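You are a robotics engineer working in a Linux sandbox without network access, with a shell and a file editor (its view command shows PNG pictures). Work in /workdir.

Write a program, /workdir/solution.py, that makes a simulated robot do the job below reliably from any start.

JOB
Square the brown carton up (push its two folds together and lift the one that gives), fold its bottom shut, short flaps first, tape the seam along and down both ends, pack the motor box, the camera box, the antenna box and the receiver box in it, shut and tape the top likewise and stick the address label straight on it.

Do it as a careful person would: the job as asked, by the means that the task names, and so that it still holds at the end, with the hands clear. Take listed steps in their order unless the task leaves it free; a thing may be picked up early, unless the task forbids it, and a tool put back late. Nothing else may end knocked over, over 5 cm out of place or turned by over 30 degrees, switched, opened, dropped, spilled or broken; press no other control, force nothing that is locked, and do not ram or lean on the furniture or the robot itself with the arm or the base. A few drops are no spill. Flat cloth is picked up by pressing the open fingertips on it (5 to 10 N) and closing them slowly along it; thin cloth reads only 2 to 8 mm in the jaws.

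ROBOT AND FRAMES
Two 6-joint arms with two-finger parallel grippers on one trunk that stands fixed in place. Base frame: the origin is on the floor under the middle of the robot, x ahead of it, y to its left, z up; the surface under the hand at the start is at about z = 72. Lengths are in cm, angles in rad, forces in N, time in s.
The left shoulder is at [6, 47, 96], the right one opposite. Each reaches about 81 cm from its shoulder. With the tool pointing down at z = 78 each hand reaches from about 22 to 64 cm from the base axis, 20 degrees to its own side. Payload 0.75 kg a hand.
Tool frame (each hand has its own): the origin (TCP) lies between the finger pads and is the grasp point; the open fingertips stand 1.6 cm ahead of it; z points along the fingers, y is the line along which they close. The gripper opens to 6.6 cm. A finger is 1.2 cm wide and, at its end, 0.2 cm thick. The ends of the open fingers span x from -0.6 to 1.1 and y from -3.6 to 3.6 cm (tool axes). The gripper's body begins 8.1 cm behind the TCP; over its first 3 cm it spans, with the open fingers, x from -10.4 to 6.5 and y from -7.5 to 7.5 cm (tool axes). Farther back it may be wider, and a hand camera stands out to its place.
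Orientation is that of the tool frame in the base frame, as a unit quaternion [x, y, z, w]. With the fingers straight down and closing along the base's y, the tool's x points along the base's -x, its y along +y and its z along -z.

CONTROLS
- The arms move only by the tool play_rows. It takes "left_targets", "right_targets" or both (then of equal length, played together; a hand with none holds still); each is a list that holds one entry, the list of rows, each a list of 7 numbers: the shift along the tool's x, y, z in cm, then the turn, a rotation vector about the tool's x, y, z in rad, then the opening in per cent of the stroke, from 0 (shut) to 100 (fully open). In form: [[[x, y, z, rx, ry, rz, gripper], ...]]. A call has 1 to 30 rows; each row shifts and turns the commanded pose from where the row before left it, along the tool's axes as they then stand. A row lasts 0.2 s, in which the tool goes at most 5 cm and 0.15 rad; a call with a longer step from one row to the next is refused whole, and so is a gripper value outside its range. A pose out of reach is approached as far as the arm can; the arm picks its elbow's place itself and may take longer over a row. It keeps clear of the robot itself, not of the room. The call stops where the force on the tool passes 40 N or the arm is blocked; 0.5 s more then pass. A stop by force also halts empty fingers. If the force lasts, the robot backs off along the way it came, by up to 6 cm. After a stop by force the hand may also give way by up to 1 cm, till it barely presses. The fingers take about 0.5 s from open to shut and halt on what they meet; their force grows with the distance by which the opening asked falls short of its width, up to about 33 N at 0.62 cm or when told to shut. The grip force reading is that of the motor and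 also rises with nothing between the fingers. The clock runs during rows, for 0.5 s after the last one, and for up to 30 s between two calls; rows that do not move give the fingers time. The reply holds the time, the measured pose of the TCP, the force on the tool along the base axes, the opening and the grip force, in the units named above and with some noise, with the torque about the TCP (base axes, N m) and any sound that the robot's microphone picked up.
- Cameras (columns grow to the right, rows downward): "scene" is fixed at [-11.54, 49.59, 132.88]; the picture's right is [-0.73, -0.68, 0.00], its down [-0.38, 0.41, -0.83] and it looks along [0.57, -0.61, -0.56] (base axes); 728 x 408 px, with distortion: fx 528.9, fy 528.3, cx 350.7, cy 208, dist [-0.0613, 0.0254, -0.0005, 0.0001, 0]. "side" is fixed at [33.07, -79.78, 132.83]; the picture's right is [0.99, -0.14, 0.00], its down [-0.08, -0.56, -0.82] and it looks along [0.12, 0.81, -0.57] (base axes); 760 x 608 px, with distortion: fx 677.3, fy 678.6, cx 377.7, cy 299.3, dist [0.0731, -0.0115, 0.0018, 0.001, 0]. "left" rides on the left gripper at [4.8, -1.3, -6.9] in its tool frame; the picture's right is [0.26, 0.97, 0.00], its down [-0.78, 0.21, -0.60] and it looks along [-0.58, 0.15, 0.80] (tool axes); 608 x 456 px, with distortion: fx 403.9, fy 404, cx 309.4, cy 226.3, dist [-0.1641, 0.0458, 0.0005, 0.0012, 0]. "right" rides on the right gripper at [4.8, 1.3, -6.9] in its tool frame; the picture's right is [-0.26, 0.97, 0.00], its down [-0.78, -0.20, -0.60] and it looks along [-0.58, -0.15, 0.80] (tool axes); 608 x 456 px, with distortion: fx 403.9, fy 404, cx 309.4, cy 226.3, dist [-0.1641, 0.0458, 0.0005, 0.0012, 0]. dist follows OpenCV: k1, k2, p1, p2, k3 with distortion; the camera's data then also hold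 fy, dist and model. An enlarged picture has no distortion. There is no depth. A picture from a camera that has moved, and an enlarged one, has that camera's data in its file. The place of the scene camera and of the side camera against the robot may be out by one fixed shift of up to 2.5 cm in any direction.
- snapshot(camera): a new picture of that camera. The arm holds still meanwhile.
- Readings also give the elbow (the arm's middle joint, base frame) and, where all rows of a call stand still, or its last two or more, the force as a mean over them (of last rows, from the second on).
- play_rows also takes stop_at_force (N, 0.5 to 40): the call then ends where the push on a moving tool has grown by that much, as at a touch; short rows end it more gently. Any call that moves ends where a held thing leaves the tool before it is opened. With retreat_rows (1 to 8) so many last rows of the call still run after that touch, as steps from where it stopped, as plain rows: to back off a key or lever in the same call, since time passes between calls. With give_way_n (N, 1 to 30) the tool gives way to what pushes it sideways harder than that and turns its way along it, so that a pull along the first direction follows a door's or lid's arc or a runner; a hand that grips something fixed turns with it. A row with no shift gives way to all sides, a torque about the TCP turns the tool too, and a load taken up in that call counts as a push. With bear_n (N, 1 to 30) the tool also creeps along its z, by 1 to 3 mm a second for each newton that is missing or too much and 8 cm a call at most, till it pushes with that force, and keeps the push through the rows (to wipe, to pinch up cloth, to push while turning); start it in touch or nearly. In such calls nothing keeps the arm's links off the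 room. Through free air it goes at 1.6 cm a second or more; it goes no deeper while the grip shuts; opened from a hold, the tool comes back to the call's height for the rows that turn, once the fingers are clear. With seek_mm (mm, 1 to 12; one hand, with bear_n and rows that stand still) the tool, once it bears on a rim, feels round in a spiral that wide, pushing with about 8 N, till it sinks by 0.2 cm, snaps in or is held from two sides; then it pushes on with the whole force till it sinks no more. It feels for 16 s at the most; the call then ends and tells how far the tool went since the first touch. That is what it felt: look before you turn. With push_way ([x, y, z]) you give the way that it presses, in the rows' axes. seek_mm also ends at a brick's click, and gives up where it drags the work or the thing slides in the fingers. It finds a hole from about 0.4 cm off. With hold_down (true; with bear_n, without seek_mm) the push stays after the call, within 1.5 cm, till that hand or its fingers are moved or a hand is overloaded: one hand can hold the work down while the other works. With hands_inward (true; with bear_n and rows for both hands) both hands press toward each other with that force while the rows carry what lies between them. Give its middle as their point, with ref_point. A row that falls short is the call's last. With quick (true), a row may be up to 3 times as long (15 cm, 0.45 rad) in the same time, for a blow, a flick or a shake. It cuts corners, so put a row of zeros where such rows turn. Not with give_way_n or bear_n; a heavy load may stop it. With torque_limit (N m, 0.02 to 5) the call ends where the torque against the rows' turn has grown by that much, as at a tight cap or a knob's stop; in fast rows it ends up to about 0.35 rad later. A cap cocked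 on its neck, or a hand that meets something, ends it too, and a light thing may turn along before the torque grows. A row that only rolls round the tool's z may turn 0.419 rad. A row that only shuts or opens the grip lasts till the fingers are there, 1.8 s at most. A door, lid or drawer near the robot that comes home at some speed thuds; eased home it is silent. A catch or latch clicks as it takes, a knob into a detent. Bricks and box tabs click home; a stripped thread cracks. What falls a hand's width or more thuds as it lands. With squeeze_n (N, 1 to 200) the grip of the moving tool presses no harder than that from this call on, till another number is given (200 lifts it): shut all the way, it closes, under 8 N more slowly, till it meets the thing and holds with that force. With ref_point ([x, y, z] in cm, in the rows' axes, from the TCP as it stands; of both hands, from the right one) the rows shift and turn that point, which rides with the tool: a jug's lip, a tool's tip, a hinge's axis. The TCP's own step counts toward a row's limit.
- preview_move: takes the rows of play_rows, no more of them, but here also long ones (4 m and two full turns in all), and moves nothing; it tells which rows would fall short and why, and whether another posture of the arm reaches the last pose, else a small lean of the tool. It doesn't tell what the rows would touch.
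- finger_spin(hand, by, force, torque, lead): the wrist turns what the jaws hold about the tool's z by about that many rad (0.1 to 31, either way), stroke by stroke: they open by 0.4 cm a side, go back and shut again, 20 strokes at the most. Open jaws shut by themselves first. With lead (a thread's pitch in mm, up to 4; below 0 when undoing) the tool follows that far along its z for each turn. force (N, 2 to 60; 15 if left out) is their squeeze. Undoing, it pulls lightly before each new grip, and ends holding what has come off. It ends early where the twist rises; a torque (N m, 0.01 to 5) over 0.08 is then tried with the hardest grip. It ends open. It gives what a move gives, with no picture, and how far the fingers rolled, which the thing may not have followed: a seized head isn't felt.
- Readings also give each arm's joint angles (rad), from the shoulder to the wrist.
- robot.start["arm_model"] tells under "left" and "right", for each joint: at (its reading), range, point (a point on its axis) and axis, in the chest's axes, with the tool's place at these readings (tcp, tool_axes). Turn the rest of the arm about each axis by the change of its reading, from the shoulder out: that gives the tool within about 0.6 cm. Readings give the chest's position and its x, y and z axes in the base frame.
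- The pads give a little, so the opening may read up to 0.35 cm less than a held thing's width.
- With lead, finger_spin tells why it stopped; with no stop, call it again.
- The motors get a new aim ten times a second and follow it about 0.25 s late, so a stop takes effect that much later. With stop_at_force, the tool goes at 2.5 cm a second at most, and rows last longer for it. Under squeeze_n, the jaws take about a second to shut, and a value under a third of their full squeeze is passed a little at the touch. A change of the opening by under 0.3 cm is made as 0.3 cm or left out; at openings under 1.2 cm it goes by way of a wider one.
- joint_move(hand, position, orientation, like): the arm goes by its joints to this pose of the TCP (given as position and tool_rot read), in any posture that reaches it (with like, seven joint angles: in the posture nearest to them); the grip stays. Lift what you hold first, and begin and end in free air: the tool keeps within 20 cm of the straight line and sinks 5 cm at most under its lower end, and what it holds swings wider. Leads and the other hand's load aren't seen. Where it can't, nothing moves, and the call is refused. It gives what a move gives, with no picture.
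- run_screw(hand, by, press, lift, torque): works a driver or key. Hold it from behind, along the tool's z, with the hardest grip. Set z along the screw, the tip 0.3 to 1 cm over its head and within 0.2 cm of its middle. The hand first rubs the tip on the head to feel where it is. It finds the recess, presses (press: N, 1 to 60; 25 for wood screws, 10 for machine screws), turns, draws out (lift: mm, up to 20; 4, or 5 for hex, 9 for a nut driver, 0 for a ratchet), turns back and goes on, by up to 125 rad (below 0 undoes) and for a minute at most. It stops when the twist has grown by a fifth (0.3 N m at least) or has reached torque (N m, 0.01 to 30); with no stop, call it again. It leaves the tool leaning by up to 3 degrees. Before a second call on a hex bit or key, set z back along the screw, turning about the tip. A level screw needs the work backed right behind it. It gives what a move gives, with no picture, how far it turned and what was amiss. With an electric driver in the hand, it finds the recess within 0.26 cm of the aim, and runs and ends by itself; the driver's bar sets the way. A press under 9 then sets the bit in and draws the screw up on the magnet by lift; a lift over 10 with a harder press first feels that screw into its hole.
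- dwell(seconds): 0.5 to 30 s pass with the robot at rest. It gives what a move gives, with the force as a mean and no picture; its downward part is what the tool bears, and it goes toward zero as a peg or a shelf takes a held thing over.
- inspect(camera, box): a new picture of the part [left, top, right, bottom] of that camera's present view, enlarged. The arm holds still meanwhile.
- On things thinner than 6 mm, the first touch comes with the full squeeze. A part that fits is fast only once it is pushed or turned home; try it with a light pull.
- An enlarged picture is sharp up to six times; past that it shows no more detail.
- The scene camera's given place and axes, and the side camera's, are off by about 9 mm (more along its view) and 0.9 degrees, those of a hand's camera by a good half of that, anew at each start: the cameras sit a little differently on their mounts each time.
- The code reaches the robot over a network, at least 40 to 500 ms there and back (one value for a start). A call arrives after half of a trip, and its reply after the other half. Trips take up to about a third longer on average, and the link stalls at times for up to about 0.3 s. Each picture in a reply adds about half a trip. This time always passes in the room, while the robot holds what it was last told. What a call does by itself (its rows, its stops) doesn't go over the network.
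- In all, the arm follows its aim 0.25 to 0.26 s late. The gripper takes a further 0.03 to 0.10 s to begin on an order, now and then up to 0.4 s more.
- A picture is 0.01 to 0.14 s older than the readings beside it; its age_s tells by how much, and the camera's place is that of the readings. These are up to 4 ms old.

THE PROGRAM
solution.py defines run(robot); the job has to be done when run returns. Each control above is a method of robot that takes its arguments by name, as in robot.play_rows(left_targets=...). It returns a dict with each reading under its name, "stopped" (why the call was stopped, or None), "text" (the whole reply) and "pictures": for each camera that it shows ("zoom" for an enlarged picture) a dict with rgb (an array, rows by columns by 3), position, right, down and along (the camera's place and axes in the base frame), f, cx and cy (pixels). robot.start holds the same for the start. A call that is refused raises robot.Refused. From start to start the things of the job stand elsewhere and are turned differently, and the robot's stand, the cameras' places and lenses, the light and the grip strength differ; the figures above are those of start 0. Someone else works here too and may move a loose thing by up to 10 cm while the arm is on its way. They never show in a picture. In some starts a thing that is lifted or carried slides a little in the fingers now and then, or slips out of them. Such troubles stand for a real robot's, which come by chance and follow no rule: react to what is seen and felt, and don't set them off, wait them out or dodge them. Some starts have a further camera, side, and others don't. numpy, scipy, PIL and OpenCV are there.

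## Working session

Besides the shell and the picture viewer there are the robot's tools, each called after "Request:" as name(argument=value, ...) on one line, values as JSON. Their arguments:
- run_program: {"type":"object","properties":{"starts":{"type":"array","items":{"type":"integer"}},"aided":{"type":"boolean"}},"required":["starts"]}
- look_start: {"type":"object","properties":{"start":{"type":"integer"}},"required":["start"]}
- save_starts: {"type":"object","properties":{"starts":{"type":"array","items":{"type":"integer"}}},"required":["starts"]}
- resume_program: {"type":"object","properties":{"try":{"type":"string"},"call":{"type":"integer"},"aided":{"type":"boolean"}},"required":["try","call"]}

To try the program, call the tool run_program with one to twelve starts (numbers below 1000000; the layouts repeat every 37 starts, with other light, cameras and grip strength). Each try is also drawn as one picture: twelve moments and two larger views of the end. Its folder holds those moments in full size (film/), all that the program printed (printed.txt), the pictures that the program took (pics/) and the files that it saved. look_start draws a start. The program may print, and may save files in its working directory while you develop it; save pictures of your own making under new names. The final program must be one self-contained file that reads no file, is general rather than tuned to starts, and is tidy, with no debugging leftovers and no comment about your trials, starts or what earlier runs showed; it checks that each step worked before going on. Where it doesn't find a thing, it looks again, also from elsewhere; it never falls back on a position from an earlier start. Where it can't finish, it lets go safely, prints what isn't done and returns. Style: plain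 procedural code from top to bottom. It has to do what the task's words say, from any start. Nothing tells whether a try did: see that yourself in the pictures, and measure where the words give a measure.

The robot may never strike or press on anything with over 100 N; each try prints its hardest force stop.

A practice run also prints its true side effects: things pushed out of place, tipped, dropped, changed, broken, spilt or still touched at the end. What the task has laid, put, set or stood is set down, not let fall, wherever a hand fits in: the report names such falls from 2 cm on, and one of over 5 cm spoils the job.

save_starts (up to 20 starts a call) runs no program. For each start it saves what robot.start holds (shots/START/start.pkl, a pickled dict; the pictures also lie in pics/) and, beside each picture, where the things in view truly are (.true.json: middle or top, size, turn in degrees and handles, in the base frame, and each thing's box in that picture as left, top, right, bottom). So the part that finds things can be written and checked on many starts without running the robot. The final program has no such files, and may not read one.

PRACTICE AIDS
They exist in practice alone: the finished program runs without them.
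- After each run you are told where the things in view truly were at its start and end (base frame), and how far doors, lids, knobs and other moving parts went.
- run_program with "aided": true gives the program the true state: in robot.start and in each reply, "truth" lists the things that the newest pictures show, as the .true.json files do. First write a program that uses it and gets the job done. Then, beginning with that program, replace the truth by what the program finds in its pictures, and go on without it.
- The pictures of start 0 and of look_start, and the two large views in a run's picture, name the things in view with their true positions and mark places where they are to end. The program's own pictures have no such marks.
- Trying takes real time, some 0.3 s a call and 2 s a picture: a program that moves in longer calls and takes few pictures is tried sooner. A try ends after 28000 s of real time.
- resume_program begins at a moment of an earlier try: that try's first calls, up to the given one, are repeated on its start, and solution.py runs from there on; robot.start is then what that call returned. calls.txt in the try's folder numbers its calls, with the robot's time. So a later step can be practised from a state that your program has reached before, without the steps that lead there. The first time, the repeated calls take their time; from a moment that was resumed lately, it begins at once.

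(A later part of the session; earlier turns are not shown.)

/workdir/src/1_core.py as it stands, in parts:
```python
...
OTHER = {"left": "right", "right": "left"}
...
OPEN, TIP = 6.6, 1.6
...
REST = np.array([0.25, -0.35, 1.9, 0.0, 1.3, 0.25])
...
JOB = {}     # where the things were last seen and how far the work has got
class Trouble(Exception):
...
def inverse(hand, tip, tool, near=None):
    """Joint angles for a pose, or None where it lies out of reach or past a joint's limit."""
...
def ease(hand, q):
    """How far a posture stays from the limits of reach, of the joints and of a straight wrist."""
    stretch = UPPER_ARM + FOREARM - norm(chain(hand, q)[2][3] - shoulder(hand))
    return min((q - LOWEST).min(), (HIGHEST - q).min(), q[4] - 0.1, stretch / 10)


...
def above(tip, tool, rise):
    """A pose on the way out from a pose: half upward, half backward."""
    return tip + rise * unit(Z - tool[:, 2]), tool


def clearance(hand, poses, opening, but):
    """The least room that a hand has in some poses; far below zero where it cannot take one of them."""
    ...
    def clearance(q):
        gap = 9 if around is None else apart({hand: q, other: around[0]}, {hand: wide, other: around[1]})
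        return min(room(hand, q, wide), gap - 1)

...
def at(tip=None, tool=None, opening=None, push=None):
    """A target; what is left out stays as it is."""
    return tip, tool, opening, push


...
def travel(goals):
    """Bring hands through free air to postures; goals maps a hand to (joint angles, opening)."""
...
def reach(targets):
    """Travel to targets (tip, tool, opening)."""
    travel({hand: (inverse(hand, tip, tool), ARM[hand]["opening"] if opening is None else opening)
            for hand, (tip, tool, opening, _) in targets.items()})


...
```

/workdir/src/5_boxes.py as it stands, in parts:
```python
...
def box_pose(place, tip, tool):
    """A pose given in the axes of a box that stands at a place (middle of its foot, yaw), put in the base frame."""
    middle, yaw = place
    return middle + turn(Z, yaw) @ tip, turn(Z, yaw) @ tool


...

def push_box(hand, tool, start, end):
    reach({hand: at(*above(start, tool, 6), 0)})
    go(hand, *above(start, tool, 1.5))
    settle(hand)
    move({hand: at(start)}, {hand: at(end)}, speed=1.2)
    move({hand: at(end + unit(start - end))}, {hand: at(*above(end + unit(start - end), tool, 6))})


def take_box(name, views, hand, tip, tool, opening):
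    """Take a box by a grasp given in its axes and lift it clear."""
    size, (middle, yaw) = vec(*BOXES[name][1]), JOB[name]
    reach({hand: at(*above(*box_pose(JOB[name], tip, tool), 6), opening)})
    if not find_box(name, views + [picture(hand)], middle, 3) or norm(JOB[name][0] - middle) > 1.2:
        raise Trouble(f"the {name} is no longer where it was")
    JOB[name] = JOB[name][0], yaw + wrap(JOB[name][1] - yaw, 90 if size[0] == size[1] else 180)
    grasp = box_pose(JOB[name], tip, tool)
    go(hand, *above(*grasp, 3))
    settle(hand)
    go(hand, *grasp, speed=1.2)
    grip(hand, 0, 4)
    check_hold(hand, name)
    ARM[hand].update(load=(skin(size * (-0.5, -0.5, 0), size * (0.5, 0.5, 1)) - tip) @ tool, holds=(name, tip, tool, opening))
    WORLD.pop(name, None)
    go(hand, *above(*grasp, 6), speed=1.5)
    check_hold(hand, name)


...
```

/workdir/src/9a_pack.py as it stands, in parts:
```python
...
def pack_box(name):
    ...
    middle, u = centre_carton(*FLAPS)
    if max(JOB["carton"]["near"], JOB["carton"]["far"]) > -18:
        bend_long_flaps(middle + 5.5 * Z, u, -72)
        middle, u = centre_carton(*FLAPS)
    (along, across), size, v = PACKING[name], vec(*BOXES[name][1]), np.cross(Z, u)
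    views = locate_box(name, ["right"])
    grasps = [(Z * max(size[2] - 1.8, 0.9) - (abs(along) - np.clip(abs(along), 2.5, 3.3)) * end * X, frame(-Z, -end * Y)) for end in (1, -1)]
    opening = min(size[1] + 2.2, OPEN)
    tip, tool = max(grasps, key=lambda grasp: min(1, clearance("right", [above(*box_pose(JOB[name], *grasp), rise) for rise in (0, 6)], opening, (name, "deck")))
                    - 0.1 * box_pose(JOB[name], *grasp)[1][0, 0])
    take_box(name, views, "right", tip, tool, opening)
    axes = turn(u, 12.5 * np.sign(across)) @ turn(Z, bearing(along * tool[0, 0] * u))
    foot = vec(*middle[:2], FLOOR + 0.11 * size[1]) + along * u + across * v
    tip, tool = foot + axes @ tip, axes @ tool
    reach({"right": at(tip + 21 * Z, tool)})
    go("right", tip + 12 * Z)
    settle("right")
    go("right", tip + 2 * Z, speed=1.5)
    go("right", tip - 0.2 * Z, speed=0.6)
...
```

```bash
cd /workdir && python3 - <<'P'
s=open('src/5_boxes.py').read()
s=s.replace('''def push_box(hand, tool, start, end):
    reach({hand: at(*above(start, tool, 6), 0)})
''','''def reach_alone(hand, tip, tool, opening):
    travel({hand: (inverse(hand, tip, tool), opening), OTHER[hand]: (REST, OPEN)})


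def push_box(hand, tool, start, end):
    reach_alone(hand, *above(start, tool, 6), 0)
''').replace('''    reach({hand: at(*above(*box_pose(JOB[name], tip, tool), 6), opening)})
    if not find_box''','''    reach_alone(hand, *above(*box_pose(JOB[name], tip, tool), 6), opening)
    if not find_box''')
open('src/5_boxes.py','w').write(s)
s=open('src/9a_pack.py').read()
a=s.index('    tip, tool = max(grasps'); b=s.index('    take_box(')
s=s[:a]+'''
    def merit(grasp):
        poses = [above(*box_pose(JOB[name], *grasp), rise) for rise in (0, 6)]
        clear = min(clearance("right", poses, opening, (name, "deck")), 1)
        return clear if clear < 0 else clear + min(ease("right", inverse("right", *poses[0])), 0.5) - 0.1 * poses[0][1][0, 0]

    tip, tool = max(grasps, key=merit)
'''+s[b:]
open('src/9a_pack.py','w').write(s)
P
dev/r 105_start0/ck_fold_flaps1.pkl && python3 dev/mock.py 0 105_start0/ck_fold_flaps1.pkl 2>&1 | tail -2; cp -r src bak/src_0830; dev/r -
```

```text
08:22:59
END travel1 t 1115.3 calls 472 real 13
MOCK OK 328 calls 1115.3 s
08:23:12
```

Request:
run_program(starts=[3,6,7,8,9,4], aided=true)

```text
start 3: the program ran to its end; ended at 148 s after 90 calls; force stops 0; side effects: ct camera is still touched; ct antenna is still touched; ct receiver is still touched; picture: runs/110_start3/film.png
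truly, at the start (base frame, cm): brown carton middle [35.5, -13.5, 72.2], turned -95.0 degrees; motor box middle [30.8, 10.7, 74.0], turned 15.0 degrees; brown carton inside top [31.1, -13.1, 79.8], turned -95.0 degrees; camera box middle [51.9, 1.7, 73.8], turned -99.0 degrees; antenna box middle [41.3, 14.1, 73.4], turned 163.0 degrees; receiver box middle [42.1, 3.7, 73.2], turned 32.0 degrees; address label middle [53.4, 19.4, 79.5], turned -91.0 degrees; label feeder middle [57.2, 19.3, 75.7], turned -91.0 degrees; brown carton left wall middle [35.8, -10.0, 72.8], turned to 2.0 degrees (shut 90.0, open 0.0); brown carton left bottom flap middle [27.4, -9.2, 72.8], turned to 0.0 degrees (shut 90.0, open 0.0); brown carton front bottom flap middle [26.7, -12.7, 72.2], turned to 0.0 degrees (shut 90.0, open 0.0); brown carton back wall middle [34.2, -28.4, 73.1], turned to 178.0 degrees (shut 90.0, open 0.0); brown carton back bottom flap middle [25.4, -27.6, 73.1], turned to 0.0 degrees (shut 90.0, open 0.0); brown carton left top flap middle [44.3, -10.7, 72.8], turned to 0.0 degrees (shut 90.0, open 0.0); brown carton front top flap middle [44.4, -14.2, 72.2], turned to 0.0 degrees (shut 90.0, open 0.0); brown carton back top flap middle [43.1, -29.2, 73.1], turned to 0.0 degrees (shut 90.0, open 0.0)
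truly, at the end (base frame, cm): brown carton middle [35.5, -13.5, 72.2], turned -95.0 degrees; motor box middle [30.8, 10.7, 74.0], turned 15.0 degrees; brown carton inside top [31.1, -13.1, 79.8], turned -95.0 degrees; camera box middle [14.1, -4.8, 85.1], turned 0.0 degrees; antenna box middle [3.5, 4.5, 84.7], turned -179.0 degrees; receiver box middle [3.9, -5.1, 84.5], turned 1.0 degrees; address label middle [53.4, 19.4, 79.5], turned -91.0 degrees; brown carton left bottom flap middle [27.4, -9.2, 72.8], turned to 0.0 degrees (shut 90.0, open 0.0); brown carton front bottom flap middle [26.7, -12.7, 72.2], turned to 0.0 degrees (shut 90.0, open 0.0); brown carton left wall middle [35.8, -10.0, 72.8], turned to 2.0 degrees (shut 90.0, open 0.0); brown carton back bottom flap middle [25.4, -27.6, 73.1], turned to 0.0 degrees (shut 90.0, open 0.0); brown carton left top flap middle [44.3, -10.7, 72.8], turned to 0.0 degrees (shut 90.0, open 0.0); brown carton back wall middle [34.2, -28.4, 73.1], turned to 178.0 degrees (shut 90.0, open 0.0); brown carton front top flap middle [44.4, -14.2, 72.2], turned to 0.0 degrees (shut 90.0, open 0.0); brown carton back top flap middle [43.1, -29.2, 73.1], turned to 0.0 degrees (shut 90.0, open 0.0); brown carton right top flap middle [42.4, -32.6, 72.4], turned to -0.0 degrees (shut 90.0, open 0.0)
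truly, parts that move: brown carton left wall turns from 90 (shut) to 0 (open) degrees: 2 at the start, 2 to 2 on the way, 2 at the end; brown carton left bottom flap turns from 90 (shut) to 0 (open) degrees: 0 at the start, 0 to 0 on the way, 0 at the end; brown carton front bottom flap turns from 90 (shut) to 0 (open) degrees: 0 at the start, 0 to 0 on the way, 0 at the end; brown carton back wall turns from 90 (shut) to 0 (open) degrees: 178 at the start, 178 to 178 on the way, 178 at the end; brown carton back bottom flap turns from 90 (shut) to 0 (open) degrees: 0 at the start, 0 to 0 on the way, 0 at the end; brown carton left top flap turns from 90 (shut) to 0 (open) degrees: 0 at the start, 0 to 0 on the way, 0 at the end; brown carton front top flap turns from 90 (shut) to 0 (open) degrees: 0 at the start, 0 to 0 on the way, 0 at the end; brown carton back top flap turns from 90 (shut) to 0 (open) degrees: 0 at the start, 0 to 0 on the way, 0 at the end
END park_box3 t 148.1 calls 90 real 147 
 park_box3@65 put_on_deck>go>move: the right hand fell short of its way

start 6: the program ran to its end; ended at 975 s after 533 calls; force stops 0; side effects: ct motor is still touched; ct camera is still touched; ct antenna is still touched; ct receiver is still touched; picture: runs/110_start6/film.png
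truly, at the start (base frame, cm): brown carton middle [40.4, -7.2, 72.2], turned -54.0 degrees; motor box middle [33.6, 22.9, 74.0], turned -8.0 degrees; brown carton inside top [36.8, -9.8, 79.8], turned -54.0 degrees; camera box middle [36.2, 12.9, 73.8], turned 126.0 degrees; antenna box middle [47.3, 23.4, 73.4], turned -162.0 degrees; receiver box middle [51.4, 13.0, 73.2], turned -38.0 degrees; address label middle [61.7, 19.1, 79.5], turned -112.0 degrees; brown carton left bottom flap middle [31.5, -9.3, 72.8], turned to 0.0 degrees (shut 90.0, open 0.0); brown carton front bottom flap middle [33.2, -12.4, 72.2], turned to 0.0 degrees (shut 90.0, open 0.0); brown carton left wall middle [38.4, -4.3, 72.8], turned to 2.0 degrees (shut 90.0, open 0.0); brown carton back bottom flap middle [42.0, -24.5, 73.1], turned to 0.0 degrees (shut 90.0, open 0.0); brown carton back wall middle [49.2, -19.3, 73.1], turned to 178.0 degrees (shut 90.0, open 0.0); brown carton left top flap middle [45.2, 0.6, 72.8], turned to 0.0 degrees (shut 90.0, open 0.0); brown carton front top flap middle [47.6, -2.0, 72.2], turned to 0.0 degrees (shut 90.0, open 0.0); brown carton right bottom flap middle [44.4, -27.1, 72.4], turned to -0.0 degrees (shut 90.0, open 0.0); brown carton right wall middle [51.3, -22.2, 72.4], turned to 2.0 degrees (shut 90.0, open 0.0)
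truly, at the end (base frame, cm): brown carton middle [48.3, -11.3, 84.6], turned 85.0 degrees; motor box middle [13.4, 4.8, 85.3], turned -90.0 degrees; brown carton inside top [40.6, -10.7, 89.1], turned 85.0 degrees; camera box middle [13.1, -4.8, 85.1], turned -180.0 degrees; antenna box middle [3.7, 4.9, 84.7], turned 180.0 degrees; receiver box middle [3.6, -4.7, 84.5], turned 179.0 degrees; address label middle [61.7, 19.1, 79.5], turned -112.0 degrees; brown carton back bottom flap middle [36.8, -10.3, 89.7], turned to 90.8 degrees (shut 90.0, open 0.0); brown carton back wall middle [33.0, -10.0, 84.6], turned to 90.3 degrees (shut 90.0, open 0.0); brown carton left bottom flap middle [40.0, -18.0, 88.8], turned to 97.8 degrees (shut 90.0, open 0.0); brown carton right bottom flap middle [41.2, -3.3, 88.7], turned to 99.0 degrees (shut 90.0, open 0.0); brown carton front bottom flap middle [44.5, -11.0, 89.7], turned to 90.6 degrees (shut 90.0, open 0.0); brown carton left wall middle [39.7, -21.8, 84.6], turned to 89.7 degrees (shut 90.0, open 0.0)
truly, parts that move: brown carton left bottom flap turns from 90 (shut) to 0 (open) degrees: 0 at the start, 0 to 172 on the way, 97.8 at the end; brown carton front bottom flap turns from 90 (shut) to 0 (open) degrees: 0 at the start, 0 to 90.7 on the way, 90.6 at the end; brown carton left wall turns from 90 (shut) to 0 (open) degrees: 2 at the start, 2 to 92.7 on the way, 89.7 at the end; brown carton back bottom flap turns from 90 (shut) to 0 (open) degrees: 0 at the start, 0 to 90.9 on the way, 90.8 at the end; brown carton back wall turns from 90 (shut) to 0 (open) degrees: 178 at the start, 87.3 to 178 on the way, 90.3 at the end; brown carton left top flap turns from 90 (shut) to 0 (open) degrees: 0 at the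 start, 0 to 0 on the way, 0 at the end; brown carton front top flap turns from 90 (shut) to 0 (open) degrees: 0 at the start, -0.1 to 5.2 on the way, 1.6 at the end; brown carton right bottom flap turns from 90 (shut) to 0 (open) degrees: -0 at the start, -0 to 172 on the way, 99 at the end
END tape_half2 t 974.6 calls 533 real 1014 
 tape_half2@354 locate: the tape is not to be seen 
 tape_half2@413 locate: the tape is not to be seen 
 tape_half2@469 locate: the tape is not to be seen 
 tape_half2@529 locate: the tape is not to be seen

start 7: the program ran to its end; ended at 512 s after 245 calls; force stops 0; side effects: ct label on the floor; ct motor is still touched; ct camera is still touched; ct antenna is still touched; ct receiver is still touched; picture: runs/110_start7/film.png
truly, at the start (base frame, cm): brown carton middle [40.9, -16.5, 72.2], turned -96.0 degrees; motor box middle [34.8, 14.1, 74.0], turned -10.0 degrees; brown carton inside top [36.4, -16.0, 79.8], turned -96.0 degrees; camera box middle [32.8, 5.3, 73.8], turned -105.0 degrees; antenna box middle [41.9, 11.6, 73.4], turned -84.0 degrees; receiver box middle [43.7, 1.3, 73.2], turned 127.0 degrees; address label middle [53.3, 11.5, 79.5], turned -90.0 degrees; brown carton back wall middle [39.2, -31.4, 73.1], turned to 178.0 degrees (shut 90.0, open 0.0); brown carton left wall middle [41.3, -13.0, 72.8], turned to 2.0 degrees (shut 90.0, open 0.0); brown carton back top flap middle [48.1, -32.3, 73.1], turned to 0.0 degrees (shut 90.0, open 0.0); brown carton back bottom flap middle [30.4, -30.4, 73.1], turned to 0.0 degrees (shut 90.0, open 0.0); brown carton front top flap middle [49.7, -17.4, 72.2], turned to 0.0 degrees (shut 90.0, open 0.0); brown carton front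 bottom flap middle [32.0, -15.5, 72.2], turned to 0.0 degrees (shut 90.0, open 0.0); brown carton right wall middle [38.8, -34.9, 72.4], turned to 2.0 degrees (shut 90.0, open 0.0); brown carton left top flap middle [49.7, -13.9, 72.8], turned to 0.0 degrees (shut 90.0, open 0.0); brown carton left bottom flap middle [32.8, -12.0, 72.8], turned to 0.0 degrees (shut 90.0, open 0.0)
truly, at the end (base frame, cm): brown carton middle [37.1, -2.3, 72.2], turned -92.0 degrees; motor box middle [13.5, 5.0, 85.3], turned -1.0 degrees; brown carton inside top [32.6, -2.2, 79.8], turned -92.0 degrees; camera box middle [13.7, -4.8, 85.1], turned 179.0 degrees; antenna box middle [3.6, 5.2, 84.7], turned 180.0 degrees; receiver box middle [3.4, -4.4, 84.5], turned -1.0 degrees; address label middle [65.7, 80.4, 0.0], turned -26.0 degrees; brown carton left bottom flap middle [28.8, 5.0, 78.7], turned to 0.0 degrees (shut 90.0, open 0.0); brown carton back bottom flap middle [27.9, -10.2, 85.1], turned to 0.1 degrees (shut 90.0, open 0.0)
truly, parts that move: brown carton back wall turns from 90 (shut) to 0 (open) degrees: 178 at the start, 80.4 to 178 on the way, 123.2 at the end; brown carton left wall turns from 90 (shut) to 0 (open) degrees: 2 at the start, 2 to 99.6 on the way, 56.8 at the end; brown carton back top flap turns from 90 (shut) to 0 (open) degrees: 0 at the start, -0.6 to 0 on the way, -0.5 at the end; brown carton back bottom flap turns from 90 (shut) to 0 (open) degrees: 0 at the start, 0 to 0.1 on the way, 0.1 at the end; brown carton front top flap turns from 90 (shut) to 0 (open) degrees: 0 at the start, 0 to 0.7 on the way, 0.6 at the end; brown carton front bottom flap turns from 90 (shut) to 0 (open) degrees: 0 at the start, 0 to 0.1 on the way,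 0.1 at the end; brown carton right wall turns from 90 (shut) to 0 (open) degrees: 2 at the start, 2 to 99.6 on the way, 56.8 at the end; brown carton left top flap turns from 90 (shut) to 0 (open) degrees: 0 at the start, 0 to 2.1 on the way, 2.1 at the end
END fold_flaps1 t 512.3 calls 245 real 465 
 fold_flaps1@205 centre_carton>locate_carton>locate: the carton is not to be seen 
 fold_flaps1@217 centre_carton>locate_carton>locate: the carton is not to be seen 
 fold_flaps1@229 centre_carton>locate_carton>locate: the carton is not to be seen 
 fold_flaps1@241 centre_carton>locate_carton>locate: the carton is not to be seen

start 8: the simulator could not run this start; take another

start 9: the program ran to its end; ended at 278 s after 171 calls; force stops 4, the hardest at 47 N; side effects: ct motor is still touched; ct camera is still touched; ct antenna is still touched; ct receiver is still touched; picture: runs/110_start9/film.png
truly, at the start (base frame, cm): brown carton middle [34.1, -11.4, 72.2], turned -73.0 degrees; motor box middle [30.7, 24.1, 74.0], turned 43.0 degrees; brown carton inside top [29.8, -12.7, 79.8], turned -73.0 degrees; camera box middle [50.5, 6.1, 73.8], turned -89.0 degrees; antenna box middle [29.5, 13.4, 73.4], turned -95.0 degrees; receiver box middle [37.3, 12.8, 73.2], turned -108.0 degrees; address label middle [56.6, 19.2, 79.5], turned -91.0 degrees; brown carton front top flap middle [42.6, -8.9, 72.2], turned to 0.0 degrees (shut 90.0, open 0.0); brown carton left wall middle [33.1, -8.0, 72.8], turned to 2.0 degrees (shut 90.0, open 0.0); brown carton left top flap middle [41.3, -5.6, 72.8], turned to 0.0 degrees (shut 90.0, open 0.0); brown carton back wall middle [38.4, -25.8, 73.1], turned to 178.0 degrees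 (shut 90.0, open 0.0); brown carton back top flap middle [46.9, -23.2, 73.1], turned to 0.0 degrees (shut 90.0, open 0.0); brown carton front bottom flap middle [25.6, -13.9, 72.2], turned to 0.0 degrees (shut 90.0, open 0.0); brown carton right wall middle [39.4, -29.1, 72.4], turned to 2.0 degrees (shut 90.0, open 0.0); brown carton left bottom flap middle [25.0, -10.4, 72.8], turned to 0.0 degrees (shut 90.0, open 0.0); brown carton right top flap middle [47.5, -26.7, 72.4], turned to -0.0 degrees (shut 90.0, open 0.0)
truly, at the end (base frame, cm): brown carton middle [39.0, 2.4, 72.2], turned -91.0 degrees; motor box middle [14.2, 4.8, 85.3], turned 0.0 degrees; brown carton inside top [34.6, 2.5, 79.8], turned -91.0 degrees; camera box middle [14.2, -4.9, 85.1], turned 179.0 degrees; antenna box middle [4.5, 4.6, 84.7], turned 180.0 degrees; receiver box middle [4.3, -4.9, 84.5], turned 179.0 degrees; address label middle [56.6, 19.2, 79.5], turned -91.0 degrees; brown carton left wall middle [39.1, 6.1, 74.0], turned to 11.1 degrees (shut 90.0, open 0.0); brown carton left bottom flap middle [30.6, 6.3, 74.0], turned to 0.0 degrees (shut 90.0, open 0.0); brown carton back wall middle [38.7, -12.3, 75.5], turned to 168.9 degrees (shut 90.0, open 0.0); brown carton left top flap middle [47.6, 5.9, 74.0], turned to 0.0 degrees (shut 90.0, open 0.0); brown carton back top flap middle [47.6, -12.5, 75.5], turned to 0.0 degrees (shut 90.0, open 0.0); brown carton front bottom flap middle [30.1, 2.6, 72.2], turned to 0.4 degrees (shut 90.0, open 0.0); brown carton back bottom flap middle [29.8, -12.1, 75.5], turned to 0.0 degrees (shut 90.0, open 0.0); brown carton front top flap middle [47.9, 2.2, 72.2], turned to 0.7 degrees (shut 90.0, open 0.0); label feeder middle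 [60.4, 19.1, 75.7], turned -91.0 degrees
truly, parts that move: brown carton front top flap turns from 90 (shut) to 0 (open) degrees: 0 at the start, 0 to 0.7 on the way, 0.7 at the end; brown carton left wall turns from 90 (shut) to 0 (open) degrees: 2 at the start, 2 to 82.9 on the way, 11.1 at the end; brown carton left top flap turns from 90 (shut) to 0 (open) degrees: 0 at the start, 0 to 0 on the way, 0 at the end; brown carton back wall turns from 90 (shut) to 0 (open) degrees: 178 at the start, 97.1 to 178 on the way, 168.9 at the end; brown carton back top flap turns from 90 (shut) to 0 (open) degrees: 0 at the start, 0 to 0 on the way, 0 at the end; brown carton front bottom flap turns from 90 (shut) to 0 (open) degrees: 0 at the start, 0 to 0.4 on the way, 0.4 at the end; brown carton right wall turns from 90 (shut) to 0 (open) degrees: 2 at the start, 2 to 82.9 on the way, 11.1 at the end; brown carton left bottom flap turns from 90 (shut) to 0 (open) degrees: 0 at the start, 0 to 0 on the way, 0 at the end
END stand_up1 t 277.9 calls 171 real 283 
 park_box3@60 take_box>check_hold: the left hand does not hold the antenna box 
 stand_up1@137 roll_carton>move>play: stopped in row 5 (left hand): the force on the tool passed i 
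 stand_up1@147 roll_carton>move>play: stopped in row 4 (left hand): the force on the tool passed i 
 stand_up1@157 roll_carton>move>play: stopped in row 3 (left hand): the force on the tool passed i 
 stand_up1@167 roll_carton>move>play: stopped in row 3 (left hand): the force on the tool passed i

start 4: the program ran to its end; ended at 1217 s after 654 calls; force stops 0; side effects: none; picture: runs/110_start4/film.png
truly, at the start (base frame, cm): brown carton middle [46.4, -12.7, 72.2], turned -101.0 degrees; motor box middle [39.7, 24.0, 74.0], turned 100.0 degrees; brown carton inside top [42.0, -11.8, 79.8], turned -101.0 degrees; camera box middle [63.7, 9.4, 73.8], turned 94.0 degrees; antenna box middle [54.6, 8.3, 73.4], turned -168.0 degrees; receiver box middle [42.2, 11.5, 73.2], turned 96.0 degrees; address label middle [59.5, 24.2, 79.5], turned -91.0 degrees; brown carton front bottom flap middle [37.7, -11.0, 72.2], turned to 0.0 degrees (shut 90.0, open 0.0); brown carton back bottom flap middle [34.8, -25.7, 73.1], turned to 0.0 degrees (shut 90.0, open 0.0); brown carton left bottom flap middle [38.7, -7.6, 72.8], turned to 0.0 degrees (shut 90.0, open 0.0); brown carton right bottom flap middle [34.5, -29.2, 72.4], turned to -0.0 degrees (shut 90.0, open 0.0); brown carton back wall middle [43.5, -27.4, 73.1], turned to 178.0 degrees (shut 90.0, open 0.0); brown carton left wall middle [47.1, -9.3, 72.8], turned to 2.0 degrees (shut 90.0, open 0.0); label feeder middle [63.3, 24.1, 75.7], turned -91.0 degrees; brown carton right wall middle [42.8, -30.9, 72.4], turned to 2.0 degrees (shut 90.0, open 0.0); brown carton left top flap middle [55.4, -10.9, 72.8], turned to 0.0 degrees (shut 90.0, open 0.0)
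truly, at the end (base frame, cm): brown carton middle [27.5, -10.7, 77.2], turned 79.0 degrees; motor box middle [30.7, -13.0, 74.6], turned 166.0 degrees; brown carton inside top [35.0, -12.2, 72.8], turned 79.0 degrees; camera box middle [37.8, -14.9, 74.4], turned 81.0 degrees; antenna box middle [32.6, -5.7, 74.1], turned -101.0 degrees; receiver box middle [38.6, -8.0, 73.9], turned -102.0 degrees; address label middle [59.5, 24.2, 79.5], turned -91.0 degrees; brown carton right top flap middle [36.5, -4.8, 81.7], turned to 92.6 degrees (shut 90.0, open 0.0); brown carton right wall middle [37.2, -1.0, 77.2], turned to 88.8 degrees (shut 90.0, open 0.0); brown carton left top flap middle [33.6, -19.3, 81.5], turned to 96.1 degrees (shut 90.0, open 0.0); brown carton left wall middle [32.9, -23.0, 77.2], turned to 88.8 degrees (shut 90.0, open 0.0); brown carton front top flap middle [31.2, -11.4, 82.3], turned to 90.5 degrees (shut 90.0, open 0.0); brown carton back top flap middle [38.9, -12.6, 82.3], turned to 90.3 degrees (shut 90.0, open 0.0); brown carton right bottom flap middle [36.5, -4.8, 72.6], turned to 89.8 degrees (shut 90.0, open 0.0); brown carton back wall middle [42.6, -13.3, 77.2], turned to 91.2 degrees (shut 90.0, open 0.0); brown carton left bottom flap middle [33.6, -19.2, 72.6], turned to 89.8 degrees (shut 90.0, open 0.0)
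truly, parts that move: brown carton front bottom flap turns from 90 (shut) to 0 (open) degrees: 0 at the start, 0 to 90.5 on the way, 90.1 at the end; brown carton back bottom flap turns from 90 (shut) to 0 (open) degrees: 0 at the start, 0 to 90.7 on the way, 90 at the end; brown carton left bottom flap turns from 90 (shut) to 0 (open) degrees: 0 at the start, 0 to 172 on the way, 89.8 at the end; brown carton right bottom flap turns from 90 (shut) to 0 (open) degrees: -0 at the start, -0 to 172 on the way, 89.8 at the end; brown carton back wall turns from 90 (shut) to 0 (open) degrees: 178 at the start, 61.2 to 178 on the way, 91.2 at the end; brown carton left wall turns from 90 (shut) to 0 (open) degrees: 2 at the start, 2 to 118.8 on the way, 88.8 at the end; brown carton right wall turns from 90 (shut) to 0 (open) degrees: 2 at the start, 2 to 118.8 on the way, 88.8 at the end; brown carton left top flap turns from 90 (shut) to 0 (open) degrees: 0 at the start, -0.4 to 172 on the way, 96.1 at the end
END tape_half4 t 1217.3 calls 654 real 1205 
 tape_half3@554 locate: the tape is not to be seen 
 tape_half4@613 centre_carton>twist_carton>move: a straight move leaves the arm's reach 
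 tape_half4@626 centre_carton>twist_carton>move: a straight move leaves the arm's reach 
 tape_half4@639 centre_carton>twist_carton>move: a straight move leaves the arm's reach 
 tape_half4@650 centre_carton>twist_carton>move: a straight move leaves the arm's reach
```

```bash
cd /workdir && cat src/6_square.py; W=200 dev/lg 110_start3 'park_box3' | head -20
```

```text
# ---------------------------------------------------------------- squaring the carton up

PIVOT, SWING, FRONT_WALL = 11.0, 14.9, 7.6
OVERFOLD = 135


def locate_flat_carton():
    middle = JOB["flat carton"][0]
    locate("carton", lambda views, radius: find_flat_carton(views, middle, radius), HANDS, middle, 46)
    middle, yaw = JOB["flat carton"]
    x, y, _ = middle - FRONT_WALL * heading(yaw)
    JOB["carton"] = dict(x=x, y=y, yaw=yaw, lying=True, shear=2, **UNFOLDED)


def locate_carton(*free):
    """Look at the carton with the free hands; returns its middle and u."""
    middle, axes = carton_frame(JOB["carton"])
    line = None if JOB["carton"]["lying"] else axes[:, 0] * np.sign(-axes[1, 0])
    locate("carton", partial(find_carton, free), [hand for hand in HANDS if not busy(hand)], middle, 42, line)
    return carton_frame(JOB["carton"])[0], heading(JOB["carton"]["yaw"])


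def carton_foot():
    """The point of the table under the carton's lowest wall or its bottom, and u."""
    return vec(JOB["carton"]["x"], JOB["carton"]["y"], TABLE), heading(JOB["carton"]["yaw"])


def stop_pose(foot, u, back=0.0):
    """The left hand's shut fingertips at the left fold of the carton whose lower wall has its middle at `foot`."""
    return foot - (PIVOT + 0.2 + back) * u + 0.15 * Z, frame(u * sin(32) - Z * cos(32), -u)


def right_fold(foot, u, shear):
    return foot + (PIVOT + SWING * cos(shear)) * u + (CARD + SWING * sin(shear)) * Z


def lift_pose(foot, u, shear, back=0.0):
    """The right hand's fingertips side by side, their edges on the right fold."""
    return right_fold(foot, u, shear) + (0.4 + back) * u - 0.55 * Z, frame(-u * sin(24) - Z * cos(24), np.cross(u, Z))


def astride_pose(foot, u, shear, back=0.0, down=0.7):
    """The right hand astride the right fold: one finger on the wall below it and the other on the wall above."""
    tool = frame(-u * sin(28) - Z * cos(28), -u)
    return right_fold(foot, u, shear) + back * u - down * Z + 1.8 * tool[:, 1], tool


def clamp_pose(hand, point, u, roll, tilt, back=0.0):
    """Fingertips on an end wall, on the line through a point; at roll 0 the hand's back camera is up, at 90 away from the robot."""
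    s, rolled = SIDE[hand], turn(u, -roll)
    return point + s * (LENGTH / 2 + 0.2 + back) * u, frame(-s * u * cos(tilt) - rolled @ Z * sin(tilt), -s * rolled @ np.cross(Z, u))


def squaring_room(middle, yaw):
    """How much room the carton and the hands have to square it up at a place."""
    u = heading(yaw)
    foot = middle - FRONT_WALL * u
    folded = carton_faces(dict(x=foot[0], y=foot[1], yaw=yaw, lying=True, shear=OVERFOLD, **UNFOLDED))
    edges = np.linspace(folded, np.roll(folded, 1, axis=1), 9).reshape(-1, 3)
    rooms = [gap(edges, ("table", "carton")),
             clearance("left", [stop_pose(foot, u, 1.5), stop_pose(foot, u, -1)], 0, ("carton",)),
             clearance("right", [lift_pose(foot, u, shear, 1.5) for shear in (2, 20, 50, 88)], 2.4, ("carton",)),
             clearance("right", [astride_pose(foot, u, shear, 2) for shear in (25, 60, 100, OVERFOLD)], 3.6, ("carton",))]
    rooms += [clearance(hand, [clamp_pose(hand, foot + 9.3 * Z, u, 0, 10, back) for back in (0, 2.5)], OPEN, ("carton",)) for hand in HANDS]
    return min(rooms)


def pressing(hand, point, place):
    """The pose in which a hand's shut fingertips bear on a point of the flat carton when that lies at a place."""
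    middle, yaw = place
    tip = middle + turn(Z, yaw) @ point
    outward = unit((tip - shoulder(hand)) * (1, 1, 0))
    lean = np.interp(norm(tip - shoulder(hand)), (57, 66), (0, 14))
    return tip, frame(outward * sin(lean) - Z * cos(lean), np.cross(Z, outward))


def drag(points, places):
    """Slide the flat carton through places; `points` tells for one or both hands where they bear on it."""
    poses = [{hand: pressing(hand, point, place) for hand, point in points.items()} for place in places]
    travel({hand: (inverse(hand, *above(*poses[0][hand], 5)) if hand in points else REST, 0) for hand in HANDS})
    move({hand: at(tip + 1.2 * Z) for hand, (tip, _) in poses[0].items()})
    settle(*points, within=0.4)
    stages = [{hand: at(tip, push=-5 * Z) for hand, (tip, _) in poses[0].items()}] * 2
    for before, after in zip(poses, poses[1:]):
        stages.append({hand: at(tip, tool, push=3 * unit(tip - before[hand][0]) - 5 * Z) for hand, (tip, tool) in after.items()})
    move(*stages, speed=1.2)
    move({hand: at(push=NONE) for hand in points}, {hand: at(*above(*poses[-1][hand], 5)) for hand in points})


def place_flat_carton():
    """Slide the flat carton to where it lies across the robot with room all round."""
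    goals = [(vec(x, y, TABLE), yaw) for x in (39.5, 37.5, 41.5) for y in range(-16, -35, -2) for yaw in (-90, -83, -97)]
    rooms = [min(squaring_room(*goal), 3) for goal in goals]
    for _ in range(6):
        locate_flat_carton()
        middle, yaw = JOB["flat carton"]
        merits = [clear - 0.04 * norm(place - middle) - 0.15 * abs(place[0] - 39.5) - 0.04 * abs(turned + 90)
                  for clear, (place, turned) in zip(rooms, goals)]
        goal, turned = goals[np.argmax(merits)]
        if abs(yaw + 90) < 13 and 35.5 < middle[0] < 46 and squaring_room(middle, yaw) > min(1.5, max(rooms) - 0.7):
            return
        places = [(middle + (goal - middle) * k, yaw + (turned - yaw) * k) for k in np.linspace(0, 1, 7)]
        ways = []
        for point in (vec(-15, v, 0.8) for v in (0, -4.5, 4.5, -9, 9)):
            good = [tip[0] > 31 and clearance("left", [(tip, tool), above(tip, tool, 5)], 0, ("carton",)) > 1
                    for tip, tool in (pressing("left", point, place) for place in places)]
            ways.append(((good + [False]).index(False), point))
        count, point = max(ways, key=lambda way: way[0])
        if count >= 3:
            drag({"left": point, "right": vec(7, 0, 1.15)}, places[:count])
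        else:
            toward = goal - middle if norm(goal - middle) > 3 else 4 * Y
            drag({"right": vec(1, 0, 1.15)}, [(middle + toward * k, yaw) for k in (0, 0.2, 1)])
    raise Trouble("the flat carton does not slide to where there is room")


def open_carton():
    """Push the two folds together and lift the right one till the walls stand upright; returns whether it gave.

    It gives only when the fingertips bear on the cut edge of the card, so their height is taken from a touch on the table.
    """
    foot, u = carton_foot()
    starts = {"left": stop_pose(foot, u, 0.9), "right": lift_pose(foot, u, 2, 1.3)}
    reach({hand: at(*above(*start, 7), opening) for (hand, start), opening in zip(starts.items(), (0, 2.4))})
    move({hand: at(tip + 1.5 * Z) for hand, (tip, _) in starts.items()})
    settle(*HANDS)
    move({hand: at(tip - 0.45 * Z) for hand, (tip, _) in starts.items()}, speed=0.6)
    stop, start = (tip + (pose(hand)[0] - tip) * Z for hand, (tip, _) in starts.items())
    rise = 0.16
    for _ in range(4):
        move({"left": at(stop + 0.05 * Z, push=NONE), "right": at(start + rise * Z, push=NONE)}, {"right": at(start + rise * Z - 0.7 * u)})
        settle("right", within=0.06)
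        move({"right": at(start + rise * Z - 3 * u)}, {"left": at(push=3 * u), "right": at(push=-3 * u)}, speed=0.6)
        error = (pose("right")[0] - start)[2] - 0.24
        if abs(error) < 0.11:
            break
        rise -= 0.8 * error
    span = norm(pose("right")[0] - pose("left")[0])
    nose = pose("right")[0] - 0.6 * u - right_fold(foot, u, 2)

    def stages(shears, forces):
        tips = [right_fold(foot, u, shear) + nose for shear in shears]
        return [{"left": at(push=force * u), "right": at(tip, push=force * unit(stop - tip))} for tip, force in zip(tips, forces)]

    move(*stages((2, 6, 12, 18, 24, 32, 40), (10, 14, 15, 12, 9, 6, 4)), speed=0.7)
    gave = 1.1 < span - norm(pose("right")[0] - pose("left")[0]) < 3.6
    if gave:
        move(*stages(range(48, 89, 8), [4] * 6), *stages(range(80, 23, -8), [1] * 8), speed=1.3)
    else:
        move(*stages((30, 15, 4), (3, 3, 1)), speed=1.3)
    move({hand: at(aim(hand)[0] + 2.5 * SIDE[hand] * u + Z, push=NONE) for hand in HANDS})
    return gave


def raise_carton():
    """Push the half-open carton upright against the left hand and bear down on it with the right."""
    (foot, u), shear = carton_foot(), JOB["carton"]["shear"]
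    reach({"left": at(*above(*stop_pose(foot, u, 1), 7), 0), "right": at(*above(*astride_pose(foot, u, shear, 2), 6), 3.6)})
    move({"left": at(stop_pose(foot, u, 0.7)[0] + 1.5 * Z), "right": at(*above(*astride_pose(foot, u, shear, 2), 1))})
    settle(*HANDS)
    foot = foot - 0.5 * u
    move({"left": at(*stop_pose(foot, u, 0.2), push=-2 * Z), "right": at(*astride_pose(foot, u, shear, 2))}, speed=0.7)
    move(*[{"left": at(push=3 * u - 2 * Z), "right": at(*astride_pose(foot, u, angle, -0.3), push=-4 * u - 2 * Z)}
           for angle in np.linspace(shear, 88, 8)], speed=1.1)
    move({"left": at(push=NONE), "right": at(*astride_pose(foot, u, 88, -0.3, 0.9), push=-2 * u - 10 * Z)}, speed=0.6)
    shift("left", -8 * u + 14 * Z)
    set_carton(x=foot[0], y=foot[1], shear=88)


def overfold_carton():
    """Fold the carton over the other way, so that it springs back nearer to square."""
    if JOB["carton"]["shear"] < 70:
        raise_carton()
    else:
        (foot, u), shear = carton_foot(), JOB["carton"]["shear"]
        reach({"right": at(*above(*astride_pose(foot, u, shear, 1.5), 4), 3.6)})
        move({"right": at(*astride_pose(foot, u, shear, 0.6, 0))}, {"right": at(*astride_pose(foot, u, shear, 0.3, 0.5), push=-8 * Z)}, speed=0.8)
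    (foot, u), shear = carton_foot(), JOB["carton"]["shear"]
    over = [at(*astride_pose(foot, u, angle, np.interp(angle, (88, 120), (0, 1)), 0.6), push=-np.interp(angle, (88, 120), (9, 4)) * Z)
            for angle in np.linspace(shear + 3, OVERFOLD, 10)]
    back = [at(*astride_pose(foot, u, angle, 1.4 + (OVERFOLD - angle) / 30, 0.8 - (OVERFOLD - angle) / 40), push=NONE)
            for angle in range(OVERFOLD - 5, 84, -10)]
    move(*[{"right": target} for target in over + [at(push=-14 * Z)] + back + [at(back[-1][0] + 5 * u + 3 * Z)]], speed=1.4)
    set_carton(shear=85)


def open_up():
    for _ in range(5):
        place_flat_carton()
        if open_carton():
            return set_carton(shear=30)
    raise Trouble("the carton's fold does not give")


def square_up():
    for _ in range(9):
        locate_carton("shear")
        if JOB["carton"]["shear"] > 87:
            return
        overfold_carton()
    raise Trouble("the carton does not stay square")


CHECKPOINT park_box3 call 51 t=89.7 real=103
93.0 camera box err [ 0.3 -0.3] yaw 1.8 q=0.71 
97.7 camera box err [0.3 0.2] yaw -0.6 q=0.80 
TROUBLE 112.7 call 65 park_box:1149 > put_on_deck:1128 > go:417 > move:413 > play:367 the right hand fell short of its way
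park box: the right hand fell short of its way
let go: the right hand fell short of its way
let go: the right hand fell short of its way
let go: the right hand fell short of its way
let go: the right hand fell short of its way
Stopped, because the right hand fell short of its way. Not done: finding the things, squaring the carton up, folding its bottom shut, taping the bottom, packing the boxes, shutting the top, taping the
CHECKPOINT end call 90 t=148.1 real=147
```

```bash
cd /workdir && W=200 dev/lg 110_start7 'open_up1' | head -30;  W=200 dev/lg 110_start9 'park_box3' | head -34
```

```text
CHECKPOINT open_up1 call 81 t=164.2 real=149
169.1 flat carton err [0.5 0.6] yaw 0.1 q=0.95 
223.6 flat carton err [0.4 0.3] yaw 0.7 q=0.96 
238.5 find_flat_carton flat carton NOT FOUND q=0.96
243.9 flat carton err [0.3 0.4] yaw 0.7 q=0.95 
carton [37.4, -13.6, 72.2] -87.0 0 Bb=0 Fb~0.1 Lb=0 Rb=0
CHECKPOINT square_up1 call 153 t=290.6 real=259
294.0 carton x 38.0 y -13.4 yaw -86.6 S24 err [ 0.6 0. -0.1] yaw 0.4 q=0.95
325.2 carton x 37.7 y -3.2 yaw -88.1 S32 err [ 0.2 1. -0.1] yaw 0.9 q=0.95
355.3 carton x 38.1 y -3.8 yaw -91.8 S81 err [ 0.2 -0.1 -0. ] yaw 0.2 q=0.95
373.2 carton x 37.9 y -4.2 yaw -91.7 S88 err [ 0.2 0.1 -0. ] yaw 0.3 q=0.94
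carton [37.7, -4.3, 72.2] -92.0 0 Bb=0 Fb~0.1 Lb=0 Rb=0
CHECKPOINT stand_up1 call 188 t=373.2 real=334
carton [37.1, -2.3, 72.2] -92.0 0 Bb=0.1 Fb~0.1 Lb=0 Rb=0
CHECKPOINT fold_flaps1 call 197 t=399.0 real=352
402.4 carton NOT FOUND x 37.0 y -10.0 yaw -90.0 N0 R0 F0 L0 err [ 7.5 -7.7 12.5] yaw 2.0 q=0.69
410.0 carton NOT FOUND x 37.0 y -10.0 yaw -90.0 N0 R0 F0 L0 err [ 7.5 -7.7 12.5] yaw 2.0 q=0.71
414.8 carton NOT FOUND x 37.0 y -10.0 yaw -90.0 N0 R0 F0 L0 err [ 7.5 -7.7 12.5] yaw 2.0 q=0.71
418.8 carton NOT FOUND x 37.0 y -10.0 yaw -90.0 N0 R0 F0 L0 err [ 7.5 -7.7 12.5] yaw 2.0 q=0.71
TROUBLE 418.8 call 205 fold_flaps:1542 > centre_carton:1444 > locate_carton:1168 > locate:984 the carton is not to be seen
fold flaps: the carton is not to be seen
433.0 carton NOT FOUND x 37.0 y -10.0 yaw -90.0 N0 R0 F0 L0 err [ 7.5 -7.7 12.5] yaw 2.0 q=0.76
440.4 carton NOT FOUND x 37.0 y -10.0 yaw -90.0 N0 R0 F0 L0 err [ 7.5 -7.7 12.5] yaw 2.0 q=0.73
444.8 carton NOT FOUND x 37.0 y -10.0 yaw -90.0 N0 R0 F0 L0 err [ 7.5 -7.7 12.5] yaw 2.0 q=0.73
448.6 carton NOT FOUND x 37.0 y -10.0 yaw -90.0 N0 R0 F0 L0 err [ 7.5 -7.7 12.5] yaw 2.0 q=0.73
TROUBLE 448.6 call 217 fold_flaps:1542 > centre_carton:1444 > locate_carton:1168 > locate:984 the carton is not to be seen
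fold flaps: the carton is not to be seen
460.8 carton NOT FOUND x 37.0 y -10.0 yaw -90.0 N0 R0 F0 L0 err [ 7.5 -7.7 12.5] yaw 2.0 q=0.72
468.1 carton NOT FOUND x 37.0 y -10.0 yaw -90.0 N0 R0 F0 L0 err [ 7.5 -7.7 12.5] yaw 2.0 q=0.74
473.0 carton NOT FOUND x 37.0 y -10.0 yaw -90.0 N0 R0 F0 L0 err [ 7.5 -7.7 12.5] yaw 2.0 q=0.74
CHECKPOINT park_box3 call 52 t=93.1 real=120
95.8 antenna box err [-0.7 0. ] yaw 0.9 q=0.77 
101.1 antenna box err [-0.6 0. ] yaw 0.5 q=0.80 
TROUBLE 106.1 call 60 park_box:1148 > take_box:1100 > check_hold:1109 the left hand does not hold the antenna box
park box: the left hand does not hold the antenna box
113.5 antenna box err [-0.6 0.1] yaw 1.1 q=0.79 
120.1 antenna box err [-0.7 0.1] yaw 0.2 q=0.77 
CHECKPOINT park_box4 call 78 t=135.8 real=153
139.1 motor box err [-0.7 -0. ] yaw -0.6 q=0.74 
144.0 motor box err [-0.7 -0. ] yaw -0.8 q=0.77 
CHECKPOINT open_up1 call 92 t=158.5 real=171
162.5 flat carton err [-0.6 0.1] yaw -0.6 q=0.91 
175.2 flat carton err [-0.6 0.1] yaw 0.2 q=0.96 
carton [38.5, -7.4, 72.2] -89.0 0 Bb=0 Fb=0.4 Lb=0 Rb=-0
CHECKPOINT square_up1 call 116 t=198.2 real=211
201.5 carton x 37.9 y -7.4 yaw -89.3 S24 err [-0.6 -0.1 -0.1] yaw -0.3 q=0.96
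228.7 carton x 39.0 y -12.7 yaw -85.1 S155 err [-1.4 -0.9 6.2] yaw 6.9 q=0.84
carton [39.2, 2.2, 72.2] -92.0 0 Bb=0 Fb~0.4 Lb=0 Rb=-0
CHECKPOINT stand_up1 call 131 t=228.7 real=241
240.5 STOP stopped in row 5 (left hand): the force on the tool passed its limit at 40 N (the readings are from after the stop); the commanded pose is now the measured one
TROUBLE 240.5 call 137 stand_up:1391 > roll_carton:1380 > move:413 > play:375 stopped in row 5 (left hand): the force on the tool passed its limit at 40 N (the readings are from after the stop); the c
stand up: stopped in row 5 (left hand): the force on the tool passed its limit at 40 N (the readings are from after the stop); the commanded pose is now the measured one
251.4 STOP stopped in row 4 (left hand): the force on the tool passed its limit at 40 N (the readings are from after the stop); the commanded pose is now the measured one
TROUBLE 251.4 call 147 stand_up:1391 > roll_carton:1380 > move:413 > play:375 stopped in row 4 (left hand): the force on the tool passed its limit at 40 N (the readings are from after the stop); the c
stand up: stopped in row 4 (left hand): the force on the tool passed its limit at 40 N (the readings are from after the stop); the commanded pose is now the measured one
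261.9 STOP stopped in row 3 (left hand): the force on the tool passed its limit at 47 N (the readings are from after the stop); the commanded pose is now the measured one
TROUBLE 261.9 call 157 stand_up:1391 > roll_carton:1380 > move:413 > play:375 stopped in row 3 (left hand): the force on the tool passed its limit at 47 N (the readings are from after the stop); the c
stand up: stopped in row 3 (left hand): the force on the tool passed its limit at 47 N (the readings are from after the stop); the commanded pose is now the measured one
272.7 STOP stopped in row 3 (left hand): the force on the tool passed its limit at 40 N (the readings are from after the stop); the commanded pose is now the measured one
TROUBLE 272.7 call 167 stand_up:1391 > roll_carton:1380 > move:413 > play:375 stopped in row 3 (left hand): the force on the tool passed its limit at 40 N (the readings are from after the stop); the c
stand up: stopped in row 3 (left hand): the force on the tool passed its limit at 40 N (the readings are from after the stop); the commanded pose is now the measured one
carton [39.0, 2.4, 72.2] -91.0 0 Bb~0 Fb=0.4 Lb=0 Rb=-0
Stopped, because stopped in row 3 (left hand): the force on the tool passed its limit at 40 N (the readings are from after the stop); the commanded pose is now the measured one. Not done: squaring the
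CHECKPOINT end call 171 t=277.9 real=283
```

```bash
cd /workdir && ls runs/110_start9 runs/110_start9/film | head -60; sed -n 116,132p runs/110_start9/calls.txt | cut -c1-200
```

```text
runs/110_start9:
calls.txt
ck_end.pkl
ck_look_round1.pkl
ck_open_up1.pkl
ck_park_box1.pkl
ck_park_box2.pkl
ck_park_box3.pkl
ck_park_box4.pkl
ck_square_up1.pkl
ck_stand_up1.pkl
film
film.png
log.txt
pics
printed.txt
solution.py
view_0002.pkl
view_0003.pkl
view_0005.pkl
view_0006.pkl
view_0008.pkl
view_0009.pkl
view_0011.pkl
view_0012.pkl
view_0014.pkl
view_0015.pkl
view_0017.pkl
view_0018.pkl
view_0020.pkl
view_0021.pkl
view_0023.pkl
view_0024.pkl
view_0026.pkl
view_0028.pkl
view_0040.pkl
view_0042.pkl
view_0054.pkl
view_0056.pkl
view_0066.pkl
view_0068.pkl
view_0080.pkl
view_0082.pkl
view_0094.pkl
view_0095.pkl
view_0102.pkl
view_0103.pkl
view_0118.pkl
view_0119.pkl
view_0130.pkl
view_0131.pkl

runs/110_start9/film:
00_0s.png
01_19s.png
02_56s.png
03_73s.png
04_90s.png
05_106s.png
06_130s.png
116 198.2 s play_rows
117 201.5 s play_rows
118 201.5 s snapshot
119 201.6 s snapshot
120 205.7 s play_rows
121 206.7 s play_rows
122 207.4 s play_rows
123 208.6 s play_rows
124 214.0 s play_rows
125 215.3 s play_rows
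126 217.0 s play_rows
127 223.6 s play_rows
128 225.4 s play_rows
129 228.7 s play_rows
130 228.7 s snapshot
131 228.8 s snapshot
132 235.6 s play_rows
```

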